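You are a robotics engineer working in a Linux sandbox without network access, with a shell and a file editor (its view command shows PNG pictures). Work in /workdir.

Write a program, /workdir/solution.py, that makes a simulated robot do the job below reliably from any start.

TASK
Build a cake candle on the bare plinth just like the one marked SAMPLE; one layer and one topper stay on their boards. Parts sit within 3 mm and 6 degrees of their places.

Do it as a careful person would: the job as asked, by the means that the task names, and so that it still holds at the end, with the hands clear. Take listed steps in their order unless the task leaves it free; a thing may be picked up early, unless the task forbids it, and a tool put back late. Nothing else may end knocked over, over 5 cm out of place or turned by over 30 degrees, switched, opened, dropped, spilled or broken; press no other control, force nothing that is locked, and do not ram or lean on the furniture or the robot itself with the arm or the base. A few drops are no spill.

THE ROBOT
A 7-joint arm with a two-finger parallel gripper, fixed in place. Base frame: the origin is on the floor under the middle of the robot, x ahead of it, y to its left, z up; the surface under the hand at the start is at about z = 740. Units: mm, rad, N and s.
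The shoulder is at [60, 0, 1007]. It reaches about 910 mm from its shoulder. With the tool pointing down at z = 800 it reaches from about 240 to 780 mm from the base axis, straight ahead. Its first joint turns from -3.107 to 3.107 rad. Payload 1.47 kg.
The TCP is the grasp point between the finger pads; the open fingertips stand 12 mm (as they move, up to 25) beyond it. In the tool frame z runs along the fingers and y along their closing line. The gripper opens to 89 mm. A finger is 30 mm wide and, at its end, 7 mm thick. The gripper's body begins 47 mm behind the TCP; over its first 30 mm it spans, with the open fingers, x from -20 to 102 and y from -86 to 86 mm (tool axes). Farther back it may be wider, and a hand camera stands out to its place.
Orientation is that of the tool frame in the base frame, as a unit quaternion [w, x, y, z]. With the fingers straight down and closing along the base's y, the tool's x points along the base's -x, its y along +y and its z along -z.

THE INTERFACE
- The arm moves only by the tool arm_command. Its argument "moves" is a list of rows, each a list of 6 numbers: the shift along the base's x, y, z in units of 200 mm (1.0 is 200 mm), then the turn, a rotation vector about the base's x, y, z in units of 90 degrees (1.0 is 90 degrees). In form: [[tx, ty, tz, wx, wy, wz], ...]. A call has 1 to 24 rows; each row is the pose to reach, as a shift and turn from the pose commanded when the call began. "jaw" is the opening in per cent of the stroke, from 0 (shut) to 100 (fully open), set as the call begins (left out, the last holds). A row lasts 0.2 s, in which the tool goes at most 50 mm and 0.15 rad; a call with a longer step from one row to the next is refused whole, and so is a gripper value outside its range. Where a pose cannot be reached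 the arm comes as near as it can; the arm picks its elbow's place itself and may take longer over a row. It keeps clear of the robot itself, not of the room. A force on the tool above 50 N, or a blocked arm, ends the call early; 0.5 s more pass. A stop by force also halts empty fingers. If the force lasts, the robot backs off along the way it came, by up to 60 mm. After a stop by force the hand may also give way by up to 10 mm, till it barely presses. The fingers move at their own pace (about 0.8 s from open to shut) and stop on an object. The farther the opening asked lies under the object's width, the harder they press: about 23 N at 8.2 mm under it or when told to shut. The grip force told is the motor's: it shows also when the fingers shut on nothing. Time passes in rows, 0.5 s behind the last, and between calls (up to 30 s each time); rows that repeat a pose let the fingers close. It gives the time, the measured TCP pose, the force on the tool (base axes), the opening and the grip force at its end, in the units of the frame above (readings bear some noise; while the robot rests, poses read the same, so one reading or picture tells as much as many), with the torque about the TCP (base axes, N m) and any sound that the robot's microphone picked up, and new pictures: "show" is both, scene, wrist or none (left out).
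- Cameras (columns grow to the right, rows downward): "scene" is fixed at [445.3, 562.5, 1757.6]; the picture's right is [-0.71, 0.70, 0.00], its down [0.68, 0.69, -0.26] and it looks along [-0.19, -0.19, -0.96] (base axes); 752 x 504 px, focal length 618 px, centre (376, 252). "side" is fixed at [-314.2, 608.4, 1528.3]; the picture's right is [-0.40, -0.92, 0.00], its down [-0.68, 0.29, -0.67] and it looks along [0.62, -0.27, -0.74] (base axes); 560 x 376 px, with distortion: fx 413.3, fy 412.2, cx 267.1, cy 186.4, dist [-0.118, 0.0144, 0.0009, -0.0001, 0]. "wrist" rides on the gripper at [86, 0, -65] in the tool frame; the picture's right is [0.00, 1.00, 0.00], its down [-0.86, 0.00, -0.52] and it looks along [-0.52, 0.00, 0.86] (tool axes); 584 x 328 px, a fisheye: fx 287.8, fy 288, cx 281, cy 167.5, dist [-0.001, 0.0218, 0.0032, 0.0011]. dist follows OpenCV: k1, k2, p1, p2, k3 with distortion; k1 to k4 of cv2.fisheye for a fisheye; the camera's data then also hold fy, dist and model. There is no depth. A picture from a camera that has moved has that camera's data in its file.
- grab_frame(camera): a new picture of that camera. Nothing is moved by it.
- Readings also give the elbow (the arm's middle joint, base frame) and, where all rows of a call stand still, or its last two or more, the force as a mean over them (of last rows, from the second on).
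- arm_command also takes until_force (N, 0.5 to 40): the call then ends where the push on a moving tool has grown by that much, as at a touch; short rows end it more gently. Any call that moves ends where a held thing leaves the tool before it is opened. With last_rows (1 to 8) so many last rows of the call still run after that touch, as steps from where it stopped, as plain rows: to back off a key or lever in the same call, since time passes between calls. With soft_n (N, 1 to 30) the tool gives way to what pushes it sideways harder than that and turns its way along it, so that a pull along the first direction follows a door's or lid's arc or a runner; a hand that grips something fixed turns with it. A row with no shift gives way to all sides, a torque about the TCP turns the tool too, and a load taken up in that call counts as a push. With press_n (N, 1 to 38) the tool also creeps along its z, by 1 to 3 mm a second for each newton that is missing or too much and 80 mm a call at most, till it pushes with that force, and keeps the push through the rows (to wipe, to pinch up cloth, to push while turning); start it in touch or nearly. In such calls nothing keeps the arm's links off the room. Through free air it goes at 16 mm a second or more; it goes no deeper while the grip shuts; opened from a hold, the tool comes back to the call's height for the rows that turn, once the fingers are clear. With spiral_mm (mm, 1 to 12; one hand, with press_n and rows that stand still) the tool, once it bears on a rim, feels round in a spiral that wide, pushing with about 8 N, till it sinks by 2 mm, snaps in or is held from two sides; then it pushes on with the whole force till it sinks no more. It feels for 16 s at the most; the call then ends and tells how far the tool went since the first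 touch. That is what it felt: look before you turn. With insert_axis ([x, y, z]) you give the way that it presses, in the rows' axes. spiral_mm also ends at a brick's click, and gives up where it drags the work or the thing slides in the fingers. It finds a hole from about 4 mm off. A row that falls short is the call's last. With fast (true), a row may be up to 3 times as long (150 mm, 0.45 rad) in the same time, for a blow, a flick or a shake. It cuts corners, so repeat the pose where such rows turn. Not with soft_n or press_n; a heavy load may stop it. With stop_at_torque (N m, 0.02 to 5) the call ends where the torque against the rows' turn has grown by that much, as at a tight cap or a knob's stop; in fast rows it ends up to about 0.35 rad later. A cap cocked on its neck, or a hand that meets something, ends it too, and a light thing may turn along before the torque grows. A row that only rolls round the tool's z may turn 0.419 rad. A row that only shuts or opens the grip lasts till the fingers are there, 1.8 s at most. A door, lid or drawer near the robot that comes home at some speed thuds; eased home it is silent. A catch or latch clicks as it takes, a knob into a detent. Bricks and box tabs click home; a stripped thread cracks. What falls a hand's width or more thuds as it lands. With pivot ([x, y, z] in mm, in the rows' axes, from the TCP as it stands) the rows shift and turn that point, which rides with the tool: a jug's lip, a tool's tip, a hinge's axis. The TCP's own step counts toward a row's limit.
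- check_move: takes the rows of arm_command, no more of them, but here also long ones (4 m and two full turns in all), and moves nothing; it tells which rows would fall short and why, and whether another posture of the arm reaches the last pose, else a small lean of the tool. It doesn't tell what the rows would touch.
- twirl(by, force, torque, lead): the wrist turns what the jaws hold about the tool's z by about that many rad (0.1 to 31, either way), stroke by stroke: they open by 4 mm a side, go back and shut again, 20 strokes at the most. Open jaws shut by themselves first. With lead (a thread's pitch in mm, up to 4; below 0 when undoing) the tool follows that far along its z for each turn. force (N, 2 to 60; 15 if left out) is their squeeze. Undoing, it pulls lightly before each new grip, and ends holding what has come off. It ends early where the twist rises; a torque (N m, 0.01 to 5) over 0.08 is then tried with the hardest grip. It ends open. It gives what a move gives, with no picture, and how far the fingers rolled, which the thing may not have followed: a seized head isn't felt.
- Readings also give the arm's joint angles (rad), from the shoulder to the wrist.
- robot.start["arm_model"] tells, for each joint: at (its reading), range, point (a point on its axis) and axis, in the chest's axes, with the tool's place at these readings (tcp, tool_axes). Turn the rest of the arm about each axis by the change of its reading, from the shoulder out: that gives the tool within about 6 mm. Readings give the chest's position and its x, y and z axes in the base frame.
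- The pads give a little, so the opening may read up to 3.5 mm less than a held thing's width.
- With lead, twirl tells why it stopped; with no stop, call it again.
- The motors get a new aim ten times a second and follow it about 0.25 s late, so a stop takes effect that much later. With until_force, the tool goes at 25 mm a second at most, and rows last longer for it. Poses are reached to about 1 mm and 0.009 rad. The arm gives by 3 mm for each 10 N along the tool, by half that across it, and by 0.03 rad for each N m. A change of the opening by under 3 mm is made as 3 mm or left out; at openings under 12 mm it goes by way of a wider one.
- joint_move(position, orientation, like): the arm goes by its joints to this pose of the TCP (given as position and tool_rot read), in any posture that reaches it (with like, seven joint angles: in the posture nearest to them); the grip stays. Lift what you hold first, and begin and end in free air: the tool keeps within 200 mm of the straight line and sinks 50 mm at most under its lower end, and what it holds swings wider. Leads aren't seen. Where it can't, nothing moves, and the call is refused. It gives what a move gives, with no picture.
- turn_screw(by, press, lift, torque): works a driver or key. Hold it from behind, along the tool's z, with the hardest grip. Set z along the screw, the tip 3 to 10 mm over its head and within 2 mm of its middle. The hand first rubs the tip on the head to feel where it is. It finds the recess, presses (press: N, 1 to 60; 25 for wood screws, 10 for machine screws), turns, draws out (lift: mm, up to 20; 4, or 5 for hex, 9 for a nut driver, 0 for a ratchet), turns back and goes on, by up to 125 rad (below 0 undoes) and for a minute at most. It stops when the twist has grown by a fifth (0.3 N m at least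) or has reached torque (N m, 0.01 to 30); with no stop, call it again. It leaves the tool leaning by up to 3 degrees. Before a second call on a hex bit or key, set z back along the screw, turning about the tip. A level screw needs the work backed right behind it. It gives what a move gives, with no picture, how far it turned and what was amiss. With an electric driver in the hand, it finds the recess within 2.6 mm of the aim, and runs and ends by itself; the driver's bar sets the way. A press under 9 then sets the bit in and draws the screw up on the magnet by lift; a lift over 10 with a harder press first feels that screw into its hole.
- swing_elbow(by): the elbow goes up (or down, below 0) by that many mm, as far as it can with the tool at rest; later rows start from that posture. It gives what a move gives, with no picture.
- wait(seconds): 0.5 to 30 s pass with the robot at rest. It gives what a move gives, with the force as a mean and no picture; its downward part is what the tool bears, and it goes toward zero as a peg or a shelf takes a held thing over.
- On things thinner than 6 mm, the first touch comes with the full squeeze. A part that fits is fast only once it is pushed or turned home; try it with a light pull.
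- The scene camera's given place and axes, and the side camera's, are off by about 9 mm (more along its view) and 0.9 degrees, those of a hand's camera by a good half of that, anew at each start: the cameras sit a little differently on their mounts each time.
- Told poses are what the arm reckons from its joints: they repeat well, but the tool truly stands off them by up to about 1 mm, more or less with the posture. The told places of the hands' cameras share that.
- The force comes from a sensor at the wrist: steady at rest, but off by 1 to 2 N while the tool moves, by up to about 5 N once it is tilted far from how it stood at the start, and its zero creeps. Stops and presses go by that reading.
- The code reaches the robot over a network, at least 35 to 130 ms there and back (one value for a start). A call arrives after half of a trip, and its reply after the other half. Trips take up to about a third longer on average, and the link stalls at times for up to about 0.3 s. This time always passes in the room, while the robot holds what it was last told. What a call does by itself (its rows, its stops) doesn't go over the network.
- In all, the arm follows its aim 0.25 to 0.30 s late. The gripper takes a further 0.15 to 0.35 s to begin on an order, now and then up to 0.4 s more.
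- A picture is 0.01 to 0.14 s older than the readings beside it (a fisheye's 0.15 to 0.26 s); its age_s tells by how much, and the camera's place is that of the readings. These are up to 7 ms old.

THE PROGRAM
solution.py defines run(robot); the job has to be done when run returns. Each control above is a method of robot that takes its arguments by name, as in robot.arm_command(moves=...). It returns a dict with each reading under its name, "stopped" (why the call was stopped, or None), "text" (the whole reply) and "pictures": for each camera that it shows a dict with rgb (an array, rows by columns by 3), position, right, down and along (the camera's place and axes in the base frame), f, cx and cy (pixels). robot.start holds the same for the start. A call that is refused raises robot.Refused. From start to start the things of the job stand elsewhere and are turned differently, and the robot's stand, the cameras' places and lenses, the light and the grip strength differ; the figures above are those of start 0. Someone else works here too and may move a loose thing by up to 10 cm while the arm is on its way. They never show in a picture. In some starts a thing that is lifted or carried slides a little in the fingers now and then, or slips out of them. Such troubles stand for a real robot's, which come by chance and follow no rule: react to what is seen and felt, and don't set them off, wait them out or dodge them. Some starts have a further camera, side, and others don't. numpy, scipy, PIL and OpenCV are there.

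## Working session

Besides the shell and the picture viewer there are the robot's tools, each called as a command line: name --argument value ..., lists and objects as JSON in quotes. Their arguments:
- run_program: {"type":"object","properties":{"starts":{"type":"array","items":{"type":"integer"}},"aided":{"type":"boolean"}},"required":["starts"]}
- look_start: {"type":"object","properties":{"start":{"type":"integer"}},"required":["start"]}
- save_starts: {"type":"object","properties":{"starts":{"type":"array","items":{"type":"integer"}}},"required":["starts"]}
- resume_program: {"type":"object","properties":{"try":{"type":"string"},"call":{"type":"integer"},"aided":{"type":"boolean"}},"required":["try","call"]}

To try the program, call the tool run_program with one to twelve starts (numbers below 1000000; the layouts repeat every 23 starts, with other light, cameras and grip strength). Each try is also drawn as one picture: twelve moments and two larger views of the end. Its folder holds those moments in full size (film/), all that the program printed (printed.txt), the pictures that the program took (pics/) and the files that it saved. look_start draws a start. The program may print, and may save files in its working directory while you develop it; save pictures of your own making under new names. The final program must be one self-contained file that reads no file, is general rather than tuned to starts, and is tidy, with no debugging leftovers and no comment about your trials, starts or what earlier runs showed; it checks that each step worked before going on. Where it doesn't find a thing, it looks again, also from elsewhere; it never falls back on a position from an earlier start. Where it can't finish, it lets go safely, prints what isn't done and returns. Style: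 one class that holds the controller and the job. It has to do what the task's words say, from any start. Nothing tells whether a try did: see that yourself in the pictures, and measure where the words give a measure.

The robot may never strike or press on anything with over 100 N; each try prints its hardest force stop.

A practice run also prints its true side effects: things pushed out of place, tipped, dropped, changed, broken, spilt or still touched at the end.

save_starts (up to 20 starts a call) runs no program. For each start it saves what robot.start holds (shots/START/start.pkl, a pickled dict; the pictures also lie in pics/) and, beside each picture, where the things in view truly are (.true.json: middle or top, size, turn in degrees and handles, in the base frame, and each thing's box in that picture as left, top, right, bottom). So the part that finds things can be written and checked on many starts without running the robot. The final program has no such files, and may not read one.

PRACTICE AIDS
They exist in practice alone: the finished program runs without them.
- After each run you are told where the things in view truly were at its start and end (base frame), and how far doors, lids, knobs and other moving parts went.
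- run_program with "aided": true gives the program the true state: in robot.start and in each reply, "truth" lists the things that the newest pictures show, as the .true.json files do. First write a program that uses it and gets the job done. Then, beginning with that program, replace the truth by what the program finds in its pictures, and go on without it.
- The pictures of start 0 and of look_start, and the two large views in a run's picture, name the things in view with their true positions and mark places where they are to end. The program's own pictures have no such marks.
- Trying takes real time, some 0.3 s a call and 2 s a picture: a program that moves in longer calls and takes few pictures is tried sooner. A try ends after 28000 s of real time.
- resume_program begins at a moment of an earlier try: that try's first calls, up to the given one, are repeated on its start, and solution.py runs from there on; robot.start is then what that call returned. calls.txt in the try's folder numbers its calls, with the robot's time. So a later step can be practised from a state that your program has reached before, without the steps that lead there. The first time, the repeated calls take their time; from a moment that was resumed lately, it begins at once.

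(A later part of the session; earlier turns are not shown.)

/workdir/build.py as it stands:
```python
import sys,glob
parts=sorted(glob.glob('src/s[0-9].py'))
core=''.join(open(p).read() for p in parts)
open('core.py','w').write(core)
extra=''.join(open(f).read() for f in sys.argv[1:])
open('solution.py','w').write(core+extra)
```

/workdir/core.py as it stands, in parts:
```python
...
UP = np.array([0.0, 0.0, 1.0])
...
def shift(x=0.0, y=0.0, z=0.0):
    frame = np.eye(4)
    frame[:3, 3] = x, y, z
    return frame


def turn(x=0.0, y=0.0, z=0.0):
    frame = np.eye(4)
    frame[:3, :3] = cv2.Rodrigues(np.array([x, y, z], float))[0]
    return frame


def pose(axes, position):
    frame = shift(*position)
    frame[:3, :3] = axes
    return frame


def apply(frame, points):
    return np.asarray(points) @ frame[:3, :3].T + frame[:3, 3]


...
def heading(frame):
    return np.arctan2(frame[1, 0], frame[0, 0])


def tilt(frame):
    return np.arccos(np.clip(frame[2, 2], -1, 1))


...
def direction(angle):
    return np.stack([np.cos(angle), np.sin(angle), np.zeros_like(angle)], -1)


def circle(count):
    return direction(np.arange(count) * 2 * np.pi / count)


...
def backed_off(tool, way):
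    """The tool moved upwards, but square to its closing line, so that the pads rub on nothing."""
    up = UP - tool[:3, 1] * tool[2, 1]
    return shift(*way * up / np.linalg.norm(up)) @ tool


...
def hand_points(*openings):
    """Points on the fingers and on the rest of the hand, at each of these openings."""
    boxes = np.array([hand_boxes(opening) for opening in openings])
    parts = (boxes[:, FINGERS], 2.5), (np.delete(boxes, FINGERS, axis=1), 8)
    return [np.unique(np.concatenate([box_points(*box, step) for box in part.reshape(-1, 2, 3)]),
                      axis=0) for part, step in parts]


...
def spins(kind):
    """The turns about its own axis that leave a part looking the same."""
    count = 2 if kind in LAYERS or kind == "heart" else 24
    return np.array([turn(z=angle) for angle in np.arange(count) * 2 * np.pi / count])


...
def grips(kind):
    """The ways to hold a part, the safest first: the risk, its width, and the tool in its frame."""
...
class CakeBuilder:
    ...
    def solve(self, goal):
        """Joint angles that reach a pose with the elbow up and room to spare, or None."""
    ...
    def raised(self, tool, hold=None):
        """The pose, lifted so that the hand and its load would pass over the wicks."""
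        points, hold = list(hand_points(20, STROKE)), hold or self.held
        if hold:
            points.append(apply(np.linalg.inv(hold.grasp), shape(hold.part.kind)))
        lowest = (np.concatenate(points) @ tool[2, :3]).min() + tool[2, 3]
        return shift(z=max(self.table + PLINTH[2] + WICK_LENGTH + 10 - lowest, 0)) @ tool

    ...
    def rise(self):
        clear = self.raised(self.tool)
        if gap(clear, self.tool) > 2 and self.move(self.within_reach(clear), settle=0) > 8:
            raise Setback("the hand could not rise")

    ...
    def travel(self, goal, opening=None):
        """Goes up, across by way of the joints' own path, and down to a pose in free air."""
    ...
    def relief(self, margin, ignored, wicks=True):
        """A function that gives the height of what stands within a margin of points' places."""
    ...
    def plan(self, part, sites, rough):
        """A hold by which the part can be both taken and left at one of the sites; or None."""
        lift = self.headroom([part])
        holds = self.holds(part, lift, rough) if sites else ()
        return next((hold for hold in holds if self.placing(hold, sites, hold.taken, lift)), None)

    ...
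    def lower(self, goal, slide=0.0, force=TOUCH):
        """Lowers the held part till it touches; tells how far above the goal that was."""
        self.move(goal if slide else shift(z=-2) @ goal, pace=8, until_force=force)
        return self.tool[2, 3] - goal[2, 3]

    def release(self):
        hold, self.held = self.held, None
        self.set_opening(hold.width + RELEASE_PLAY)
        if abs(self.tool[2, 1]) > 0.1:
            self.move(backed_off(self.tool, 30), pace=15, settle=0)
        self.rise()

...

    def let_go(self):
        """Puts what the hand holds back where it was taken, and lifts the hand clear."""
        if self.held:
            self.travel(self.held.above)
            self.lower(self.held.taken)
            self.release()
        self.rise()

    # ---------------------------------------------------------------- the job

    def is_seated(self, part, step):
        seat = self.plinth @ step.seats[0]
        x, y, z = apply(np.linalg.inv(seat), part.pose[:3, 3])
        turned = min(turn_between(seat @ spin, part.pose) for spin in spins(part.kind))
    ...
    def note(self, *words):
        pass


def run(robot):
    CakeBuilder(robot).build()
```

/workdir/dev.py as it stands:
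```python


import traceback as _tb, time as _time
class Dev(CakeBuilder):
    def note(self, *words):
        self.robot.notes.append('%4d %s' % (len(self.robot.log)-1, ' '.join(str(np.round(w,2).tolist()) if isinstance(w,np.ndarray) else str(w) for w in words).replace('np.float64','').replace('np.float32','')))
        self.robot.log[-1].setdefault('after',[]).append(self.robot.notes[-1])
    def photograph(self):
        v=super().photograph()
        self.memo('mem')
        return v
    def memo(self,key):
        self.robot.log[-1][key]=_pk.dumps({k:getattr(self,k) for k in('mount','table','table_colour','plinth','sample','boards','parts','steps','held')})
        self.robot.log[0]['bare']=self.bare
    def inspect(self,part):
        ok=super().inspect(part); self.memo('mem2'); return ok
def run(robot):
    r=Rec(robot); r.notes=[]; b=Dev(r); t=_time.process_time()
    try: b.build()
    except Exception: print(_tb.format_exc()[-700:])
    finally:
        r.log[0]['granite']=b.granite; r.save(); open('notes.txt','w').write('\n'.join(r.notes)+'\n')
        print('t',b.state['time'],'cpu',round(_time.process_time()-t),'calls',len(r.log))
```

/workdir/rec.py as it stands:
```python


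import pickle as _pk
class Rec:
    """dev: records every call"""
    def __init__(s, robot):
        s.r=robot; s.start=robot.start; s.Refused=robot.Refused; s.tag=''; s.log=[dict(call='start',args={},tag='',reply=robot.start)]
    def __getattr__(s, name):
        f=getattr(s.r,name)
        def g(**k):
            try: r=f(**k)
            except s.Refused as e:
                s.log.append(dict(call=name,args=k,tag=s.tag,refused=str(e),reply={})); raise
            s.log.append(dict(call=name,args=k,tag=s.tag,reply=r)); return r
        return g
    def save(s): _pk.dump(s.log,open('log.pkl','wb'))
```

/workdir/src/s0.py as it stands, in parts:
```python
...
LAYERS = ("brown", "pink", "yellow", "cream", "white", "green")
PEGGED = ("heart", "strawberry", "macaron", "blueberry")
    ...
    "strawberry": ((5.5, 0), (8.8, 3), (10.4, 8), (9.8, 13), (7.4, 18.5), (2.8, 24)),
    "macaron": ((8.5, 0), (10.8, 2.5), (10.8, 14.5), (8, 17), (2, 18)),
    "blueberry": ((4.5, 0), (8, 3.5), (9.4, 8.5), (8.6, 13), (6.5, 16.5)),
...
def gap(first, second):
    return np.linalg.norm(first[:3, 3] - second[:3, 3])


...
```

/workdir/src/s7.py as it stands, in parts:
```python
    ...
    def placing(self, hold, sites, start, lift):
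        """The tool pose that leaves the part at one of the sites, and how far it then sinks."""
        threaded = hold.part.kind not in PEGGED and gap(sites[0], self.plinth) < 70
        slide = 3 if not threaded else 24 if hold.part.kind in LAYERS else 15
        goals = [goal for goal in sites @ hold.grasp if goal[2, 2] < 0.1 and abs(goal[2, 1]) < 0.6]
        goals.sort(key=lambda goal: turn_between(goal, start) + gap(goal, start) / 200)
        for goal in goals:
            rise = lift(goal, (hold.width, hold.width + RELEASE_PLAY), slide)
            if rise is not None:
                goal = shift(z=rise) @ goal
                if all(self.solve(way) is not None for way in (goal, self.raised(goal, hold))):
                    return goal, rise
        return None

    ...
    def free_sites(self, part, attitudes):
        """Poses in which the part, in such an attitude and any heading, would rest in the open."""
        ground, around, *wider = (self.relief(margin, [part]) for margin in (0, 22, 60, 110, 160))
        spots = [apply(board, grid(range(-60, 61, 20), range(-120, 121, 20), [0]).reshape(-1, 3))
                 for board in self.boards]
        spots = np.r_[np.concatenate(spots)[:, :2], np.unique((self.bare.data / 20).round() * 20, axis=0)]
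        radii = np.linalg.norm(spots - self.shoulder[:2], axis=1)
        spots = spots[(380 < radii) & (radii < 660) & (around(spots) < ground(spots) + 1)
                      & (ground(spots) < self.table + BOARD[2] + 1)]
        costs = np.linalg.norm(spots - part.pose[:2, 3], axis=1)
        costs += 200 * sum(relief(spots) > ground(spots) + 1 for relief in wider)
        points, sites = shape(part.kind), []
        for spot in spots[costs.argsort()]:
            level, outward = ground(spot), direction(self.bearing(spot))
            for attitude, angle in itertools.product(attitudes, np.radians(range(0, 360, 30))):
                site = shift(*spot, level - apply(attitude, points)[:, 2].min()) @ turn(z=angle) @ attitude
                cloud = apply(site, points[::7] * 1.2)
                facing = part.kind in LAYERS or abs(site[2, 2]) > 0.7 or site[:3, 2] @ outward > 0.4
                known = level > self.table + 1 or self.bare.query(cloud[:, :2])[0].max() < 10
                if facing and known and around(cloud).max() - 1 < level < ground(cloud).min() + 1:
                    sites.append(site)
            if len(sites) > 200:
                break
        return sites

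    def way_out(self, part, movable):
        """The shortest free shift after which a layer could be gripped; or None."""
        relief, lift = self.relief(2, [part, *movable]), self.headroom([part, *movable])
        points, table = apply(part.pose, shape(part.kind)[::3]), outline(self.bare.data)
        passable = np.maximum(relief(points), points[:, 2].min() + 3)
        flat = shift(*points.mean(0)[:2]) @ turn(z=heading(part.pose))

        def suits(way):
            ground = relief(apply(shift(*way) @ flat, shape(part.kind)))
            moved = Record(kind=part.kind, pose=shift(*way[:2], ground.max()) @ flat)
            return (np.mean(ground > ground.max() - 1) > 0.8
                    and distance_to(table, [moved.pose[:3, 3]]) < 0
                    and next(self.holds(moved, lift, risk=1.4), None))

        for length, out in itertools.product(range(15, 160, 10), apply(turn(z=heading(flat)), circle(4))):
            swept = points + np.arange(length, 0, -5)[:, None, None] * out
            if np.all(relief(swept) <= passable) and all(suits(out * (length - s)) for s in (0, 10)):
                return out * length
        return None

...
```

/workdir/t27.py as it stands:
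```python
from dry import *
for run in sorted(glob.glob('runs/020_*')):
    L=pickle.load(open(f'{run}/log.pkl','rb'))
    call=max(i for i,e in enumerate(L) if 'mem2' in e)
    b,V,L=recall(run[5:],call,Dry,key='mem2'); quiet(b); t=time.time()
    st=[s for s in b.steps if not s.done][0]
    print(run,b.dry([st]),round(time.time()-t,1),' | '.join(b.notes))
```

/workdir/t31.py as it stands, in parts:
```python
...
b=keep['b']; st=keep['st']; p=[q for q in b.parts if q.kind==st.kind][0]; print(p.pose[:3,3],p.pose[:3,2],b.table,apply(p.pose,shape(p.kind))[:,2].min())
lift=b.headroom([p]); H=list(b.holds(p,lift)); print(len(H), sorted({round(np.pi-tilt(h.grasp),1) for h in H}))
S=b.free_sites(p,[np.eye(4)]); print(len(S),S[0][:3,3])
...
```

```bash
cd /workdir && cat >> t31.py <<'E'
print('cake',apply(np.linalg.inv(b.plinth),p.pose[:3,3]),'radius',np.linalg.norm(p.pose[:2,3]-b.shoulder[:2]),'boards',[x[:2,3] for x in b.boards])
reliefs = b.relief(1.5, [p]), b.relief(5, [p]); out={}
for risk,w,g in grips(p.kind):
    ax=np.linalg.inv(g)[:3,2]; pp=round(float(np.arctan2(ax[0],-ax[2])),1)
    if abs(pp)>1.3: continue
    for tool in p.pose@spins(p.kind)@g:
        if tool[2,2]<-0.7 and abs(tool[2,1])<0.1:
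            need=max((r(apply(tool,P))-apply(tool,P)[:,2]).max()+sp for P,r,sp in zip(hand_points(w,w+7),reliefs,(1.4,4)))
            if need<out.get(pp,(99,))[0]: out[pp]=(round(need,1),b.solve(tool) is not None,b.solve(backed_off(tool,45)) is not None)
print('take',out)
for h in H[:3]:
    n=[0,0,0]
    for g in np.array(S)@h.grasp:
        r=lift(g,(h.width,h.width+7),3)
        if r is not None:
            n[0]+=1; n[1]+=b.solve(g) is not None; n[2]+=b.solve(g) is not None and b.solve(b.raised(g,h)) is not None
    print(round(np.pi-tilt(h.grasp),1),h.grasp[:3,3],n)
E
for c in 18 24 48; do python3 t31.py $c 1 | sed 's/np.float64//g' | cut -c1-260 | grep -v "^1\.[0-9] \[.*\] \[.*\] \[.*\] \["; done
```

```text
(18, False, '169', 'swirl', array([-57., -83.,  -5.]), 90, 168, 2, ['pick swirl [ 1.3 16.1  8.4] 1.57 rough', 'aside swirl [580. 213. 779.] 1.57', 'LOOP'])
[578.13 204.94 762.43] [0.37 0.93 0.  ] 739.4347050912004 751.4346923828125
264 [(0.8), (1.0), (1.2), (1.4), (1.6), (1.8), (2.0), (2.2)]
204 [578.13 204.94 751.43]
0.8 [-0.   18.77 10.18] [(19.341846501692338)] [1, 1, 1, 1, 1, 1, 1, 1, 1, 0, 0, 0] [1, 1, 1, 0, 0, 1, 1, 1, 1, 0, 0, 0]
0.8 [ 0.   19.85 11.23] [(18.296786437671607)] [1, 1, 1, 1, 1, 1, 1, 1, 1, 0, 0, 0] [1, 1, 1, 0, 0, 1, 1, 1, 1, 0, 0, 0]
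0.8 [-0.   18.77 10.18] [(19.341846501692338)] [1, 1, 1, 1, 0, 1, 1, 1, 1, 0, 0, 0] [1, 1, 1, 0, 0, 1, 1, 1, 1, 0, 0, 0]
0.8 [ 0.   19.85 11.23] [(18.296786437671607)] [1, 1, 1, 1, 0, 1, 1, 1, 1, 0, 0, 0] [1, 1, 1, 0, 0, 1, 1, 1, 1, 0, 0, 0]
0.8 [ 0.   20.92 12.27] [(17.251726373650875)] [1, 1, 1, 1, 1, 1, 1, 1, 1, 0, 0, 0] [1, 1, 1, 0, 0, 1, 1, 1, 1, 0, 0, 0]
0.8 [ 0.   20.92 12.27] [(17.251726373650875)] [1, 1, 1, 1, 0, 1, 1, 1, 1, 0, 0, 0] [1, 1, 1, 0, 0, 1, 1, 1, 1, 0, 0, 0]
cake [-105.56 -220.65    7.  ] radius 557.0922534931692 boards [array([644.84, 177.56]), array([254.84, 575.06])]
take {-0.8: ((-5.4), True, True), 0.8: ((-5.4), True, True), 1.0: ((-5.5), True, True), 1.2: ((-5.7), True, True)}
0.8 [-0.   18.77 10.18] [0, 0, 0]
0.8 [ 0.   19.85 11.23] [0, 0, 0]
0.8 [-0.   18.77 10.18] [0, 0, 0]
(24, False, '162', 'strawberry', array([ 97., -83.,  -4.]), 101, 115, 2, ['pick strawberry [-0.7 18.6  5.8] 1.6 rough', 'aside strawberry [417. 429. 770.] 1.76', 'LOOP'])
[420.   420.   752.87] [-0.41  0.89 -0.19] 740.7666859322547 740.7666625976562
126 [(1.4), (1.6), (1.8), (2.0), (2.2), (2.4)]
208 [587.85 386.37 761.77]
cake [ -97.48 -103.5    -3.9 ] radius 553.248596925469 boards [array([549.28, 340.41]), array([266.78, 687.91])]
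take {1.0: ((77.3), True, True), 1.2: ((53.1), True, True)}
1.8 [-0.   16.99  4.04] [0, 0, 0]
1.8 [-0.   18.12  8.91] [0, 0, 0]
1.8 [-0.   15.85 -0.83] [0, 0, 0]
(48, False, '162', 'heart', array([-75., -79.,  -9.]), 92, -172, 1, ['pick heart [-0.  20.7  8.8] 1.61 rough', 'aside heart [419. 429. 768.] 1.61', 'LOOP'])
[420.   420.   747.48] [-0.12  0.99 -0.03] 740.7666859322547 740.7666625976562
16 [(1.6), (1.8), (2.0), (2.2), (2.4)]
208 [587.85 386.37 761.77]
2.0 [ 0.   24.91 18.8 ] [None] [0, 0, 1, 0, 0, 0, 0, 0, 0, 0, 0, 0] [0, 0, 1, 0, 0, 0, 1, 1, 0, 0, 0, 0]
cake [ -95.67 -103.78   -9.28] radius 553.248596925469 boards [array([549.28, 340.41]), array([266.78, 687.91])]
take {1.0: ((79.5), True, True), 1.2: ((61.3), True, True)}
1.6 [ 0.   20.13  7.41] [0, 0, 0]
1.6 [ 0.   21.63  7.36] [0, 0, 0]
1.6 [ 0.   20.05  4.41] [0, 0, 0]
```

```bash
cd /workdir && cat >> t31.py <<'E'
best={}
for h in H:
    ax=np.linalg.inv(h.grasp)[:3,2]; pp=round(float(np.arctan2(ax[0],-ax[2])),1)
    need=min((lift(g,(h.width,h.width+7),99) or 99) for g in np.array(S[:24])@h.grasp)
    if need<best.get(pp,(99,))[0]: best[pp]=(round(need,1),h.grasp[:3,3])
print('PLACE',best); print('PLAN',b.plan(p,S,False))
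E
python3 t31.py 18 1 | sed 's/np.float64//g' | tail -2 | cut -c1-600
```

```text
PLACE {-0.8: ((13.3), array([ 0.  , 19.21, 16.19])), 0.8: ((13.3), array([ 0.  , 19.21, 16.19])), 1.0: ((15.4), array([-0.  , 21.15, 12.14])), 1.2: ((12.0), array([ 0.  , 20.43, 12.44])), 1.4: ((1.8), array([ 0.  , 19.57, 20.05])), 1.6: ((44.5), array([ 0.  , 19.27, 15.94]))}
PLAN None
```

```bash
cd /workdir && python3 - <<'E'
s=open('src/s7.py').read()
s=s.replace('''        threaded = hold.part.kind not in PEGGED and gap(sites[0], self.plinth) < 70
        slide = 3 if not threaded else 24 if hold.part.kind in LAYERS else 15
''','''        kind, on_cake = hold.part.kind, gap(sites[0], self.plinth) < 85
        if kind in LAYERS:
            slide = 24 if on_cake else 3
        else:
            slide = 3 if on_cake and kind in PEGGED else 15
''').replace("if len(sites) > 200:","if len(sites) > 50:")
open('src/s7.py','w').write(s)
s=open('src/s0.py').read()
s=s.replace('''"macaron": ((8.5, 0), (10.8, 2.5), (10.8, 14.5),''','''"macaron": ((8.5, 0), (10.8, 2.5), (10.9, 10), (10.8, 14.5),''')
open('src/s0.py','w').write(s)
E
python3 build.py; OMP_NUM_THREADS=1 timeout 560 python3 t30.py 5 10 0 80
```

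```text
2 65 80 time [ 2.  7. 39.] actions [ 9 21 22 20  2  0  6]
2 False 169 swirl [ 82. -82. -16.] 0 0 5 SETBACK the swirl part cannot be gripped
6 False 219 macaron [-98. -90.   2.] 180 155 37 pick macaron [ -2.3   3.3 -11.7] 2.94 rough | aside macaron [380. 396. 769.] 3.14 | pick macaron [-0.  -0.  -9.1] 3.14 rough | asi
9 False 165 macaron [27. 56.  2.] 180 13 7 SETBACK the macaron part cannot be gripped
10 False 169 swirl [ 85. -70.  -2.] 128 -15 3 SETBACK the swirl part cannot be gripped
32 False 162 swirl [121.  34.  -5.] 90 -100 2 SETBACK the swirl part cannot be gripped
33 False 165 swirl [106. -49.  -5.] 90 115 3 SETBACK the swirl part cannot be gripped
34 False 169 heart [-67.  30.   7.] 92 -136 8 pick heart [-8.3 21.  11.2] 1.55 rough | aside heart [373. 453. 779.] 1.61 | pick heart [-0.  20.7  8.8] 1.61 rough | aside heart 
36 False 211 strawberry [102. -19.  -4.] 101 53 3 SETBACK the strawberry part cannot be gripped
38 False 219 strawberry [ -4. -73.  -4.] 101 68 3 SETBACK the strawberry part cannot be gripped
46 False 219 macaron [65. 76.  2.] 180 94 37 pick macaron [-0.  -0.  -9.1] 3.14 rough | aside macaron [320. 440. 766.] 3.14 | pick macaron [ 0.  -0.  -9.1] 3.14 rough | aside 
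51 False 181 strawberry [-64. -55.  -4.] 101 21 24 pick strawberry [-8.3 16.2  4.5] 1.76 rough | aside strawberry [271. 398. 768.] 1.76 | pick strawberry [ 0.8 16.8  7.8] 1.76 rough
56 False 162 strawberry [125.  45.  -4.] 101 -84 3 SETBACK the strawberry part cannot be gripped
68 False 211 macaron [-84. -67.   2.] 180 130 34 pick macaron [-0.  -0.  -9.1] 3.14 rough | aside macaron [360. 360. 768.] 3.14 | pick macaron [-0.   0.  -9.1] 3.14 rough | aside 
76 False 211 macaron [16. 93.  2.] 180 21 39 pick macaron [ -1.1   0.5 -11.3] 2.94 rough | aside macaron [301. 460. 770.] 3.14 | pick macaron [-0.   0.  -9.1] 3.14 rough | asi
77 False 218 heart [ 78. -82.  -9.] 92 50 2 SETBACK the heart part cannot be gripped
```

```bash
cd /workdir && python3 - <<'E'
s=open('src/s7.py').read()
s=s.replace('''                facing = part.kind in LAYERS or abs(site[2, 2]) > 0.7 or site[:3, 2] @ outward > 0.4
''','''                facing = part.kind in LAYERS or abs(site[2, 2]) > 0.7 or (
                    site[:3, 2] @ outward > -0.2 and wider[0](apply(site, 100 * UP)) < level + 15)
''')
open('src/s7.py','w').write(s)
E
python3 build.py; OMP_NUM_THREADS=1 timeout 560 python3 t30.py 5 10 0 80
```

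```text
2 69 80 time [ 2.  7. 42.] actions [ 9 21 26 19  3  0  2]
2 False 169 swirl [ 82. -82. -16.] 0 0 5 SETBACK the swirl part cannot be gripped
9 False 165 macaron [27. 56.  2.] 180 13 8 SETBACK the macaron part cannot be gripped
10 False 169 swirl [ 85. -70.  -2.] 128 -15 4 SETBACK the swirl part cannot be gripped
32 False 162 swirl [121.  34.  -5.] 90 -100 3 SETBACK the swirl part cannot be gripped
33 False 165 swirl [106. -49.  -5.] 90 115 3 SETBACK the swirl part cannot be gripped
36 False 211 strawberry [102. -19.  -4.] 101 53 3 SETBACK the strawberry part cannot be gripped
38 False 219 strawberry [ -4. -73.  -4.] 101 68 3 SETBACK the strawberry part cannot be gripped
56 False 162 strawberry [125.  45.  -4.] 101 -84 2 SETBACK the strawberry part cannot be gripped
68 False 211 macaron [-84. -67.   2.] 180 130 36 pick macaron [-0.  -0.  -9.1] 3.14 rough | aside macaron [360. 360. 768.] 3.14 | pick macaron [-0.   0.  -9.1] 3.14 rough | aside 
76 False 211 macaron [16. 93.  2.] 180 21 42 pick macaron [ -1.1   0.5 -11.3] 2.94 rough | aside macaron [301. 460. 770.] 3.14 | pick macaron [-0.   0.  -9.1] 3.14 rough | asi
77 False 218 heart [ 78. -82.  -9.] 92 50 2 SETBACK the heart part cannot be gripped
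```

```bash
cd /workdir && OMP_NUM_THREADS=1 timeout 570 python3 t30.py 0 5 100 148
```

```text
2 43 48 time [0. 1. 2.] actions [ 5 35  8]
102 False 219 yellow [-85. -88. -16.] 0 8 1 SETBACK the yellow part cannot be gripped
123 False 181 brown [ 33.  83. -16.] 0 9 2 SETBACK the brown part cannot be gripped
128 False 162 cream [-30.  85. -16.] 0 1 1 SETBACK the cream part cannot be gripped
134 False 219 cream [-120.  -72.  -16.] 0 -20 1 SETBACK the cream part cannot be gripped
136 False 162 white [  2.  89. -16.] 0 19 1 SETBACK the white part cannot be gripped
```

```bash
cd /workdir && python3 - <<'E'
s=open('src/s7.py').read()
s=s.replace('''        for length, out in itertools.product(range(15, 160, 10), apply(turn(z=heading(flat)), circle(4))):
''','''        for guide, length, angle in itertools.product(
                (flat, self.plinth, *self.boards), range(15, 180, 10), np.arange(4) * np.pi / 2):
            out = direction(heading(guide) + angle)
''')
open('src/s7.py','w').write(s)
E
python3 build.py; OMP_NUM_THREADS=1 timeout 570 python3 t30.py 0 5 100 200; python3 t27.py | cut -c1-200
```

```text
2 92 100 time [0. 1. 2.] actions [ 8 74 18]
102 False 219 yellow [-85. -88. -16.] 0 8 1 SETBACK the yellow part cannot be gripped
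128 False 162 cream [-30.  85. -16.] 0 1 2 SETBACK the cream part cannot be gripped
134 False 219 cream [-120.  -72.  -16.] 0 -20 1 SETBACK the cream part cannot be gripped
136 False 162 white [  2.  89. -16.] 0 19 2 SETBACK the white part cannot be gripped
164 False 211 yellow [  95. -100.  -16.] 0 -15 1 SETBACK the yellow part cannot be gripped
169 False 165 white [ 38.  83. -16.] 0 7 1 SETBACK the white part is out of reach
183 False 227 white [ 64.  72. -16.] 0 -8 1 SETBACK the white part is out of reach
192 False 162 white [-40. -88. -16.] 0 -15 1 SETBACK the white part is out of reach
runs/020_start211 True 4.4 pick cream [-0.  -0.  24.1] 0.0  | aside cream [360. 360. 765.] 0.0 | drag brown [-34. -29.   0.] 0.35 hook [30. 26. 23.] | pick brown [ 0.   0.  24.1] 0.0 
runs/020_start218 True 4.3 pick cream [-0.   0.  24.1] 0.0  | aside cream [620. 120. 765.] 0.0 | drag brown [-78. -35.   0.] 0.55 hook [34. 15. 24.] | pick brown [-0.   0.  24.1] 0.0 
runs/020_start219 True 9.0 pick pink [ 0.   0.  24.1] 0.0  | aside pink [420. 300. 764.] 0.0 | pick cream [-15.   -0.   24.1] 0.0  | aside cream [587. 127. 764.] 0.0 | drag brown [-71. -63.   0.] 0.6 
runs/020_start221 True 4.7 pick cream [-0.   0.  24.1] 0.0  | aside cream [700. 100. 764.] 0.0 | drag brown [-56. -32.   0.] 0.4 hook [34. 19. 23.] | pick brown [-0.   0.  24.1] 0.0 
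runs/020_start224 True 3.8 pick cream [-0.   0.  24.1] 0.0  | aside cream [700. 140. 765.] 0.0 | drag brown [-62. -59.   0.] 0.55 hook [27. 25. 24.] | pick brown [-0.   0.  24.1] 0.0 
runs/020_start227 True 1.4 drag white [-36. -54.   0.] 0.55 hook [20. 31. 24.] | pick white [ 0.   0.  24.1] 0.0 
```

```bash
cd /workdir && python3 - <<'E'
s=open('src/s7.py').read()
a=s.index("    def let_go(self):")
s=s[:a]+'''    def let_go(self):
        """Sets what the hand holds down, where it was taken if possible, and lifts the hand."""
        with contextlib.suppress(Setback):
            if self.held:
                self.travel(self.held.above)
        if self.held:
            way = (self.held.taken - self.held.above)[:3, 3]
            self.lower(shift(*way * (self.tool - self.held.taken)[2, 3] / -way[2]) @ self.tool)
            self.held.part.pose = self.tool @ np.linalg.inv(self.held.grasp)
            self.release()
        self.rise()

'''
open('src/s7.py','w').write(s)
open('build.py','w').write('''import sys,glob,re
parts=sorted(glob.glob('src/s[0-9].py'))
core=''.join(open(p).read() for p in parts)
open('core.py','w').write(core)
if sys.argv[1:]:
    out=core+''.join(open(f).read() for f in sys.argv[1:])
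else:
    out=core.replace("    def note(self, *words):\\n        pass\\n\\n","")
    out=''.join(l for l in out.splitlines(True) if not re.match(r'\\s*self\\.(note\\(|dbg2? |miss )',l))
    out=re.sub(r'\\n+def run\\(robot\\)','\\n\\n\\ndef run(robot)',out)
open('solution.py','w').write(out)
''')
E
python3 build.py && python3 -c "import solution" && grep -n "note\|dbg\|self.miss" solution.py; awk 'length>100' solution.py | wc -l; wc -l solution.py; python3 build.py rec.py dev.py
```

```text
15
1410 solution.py
```

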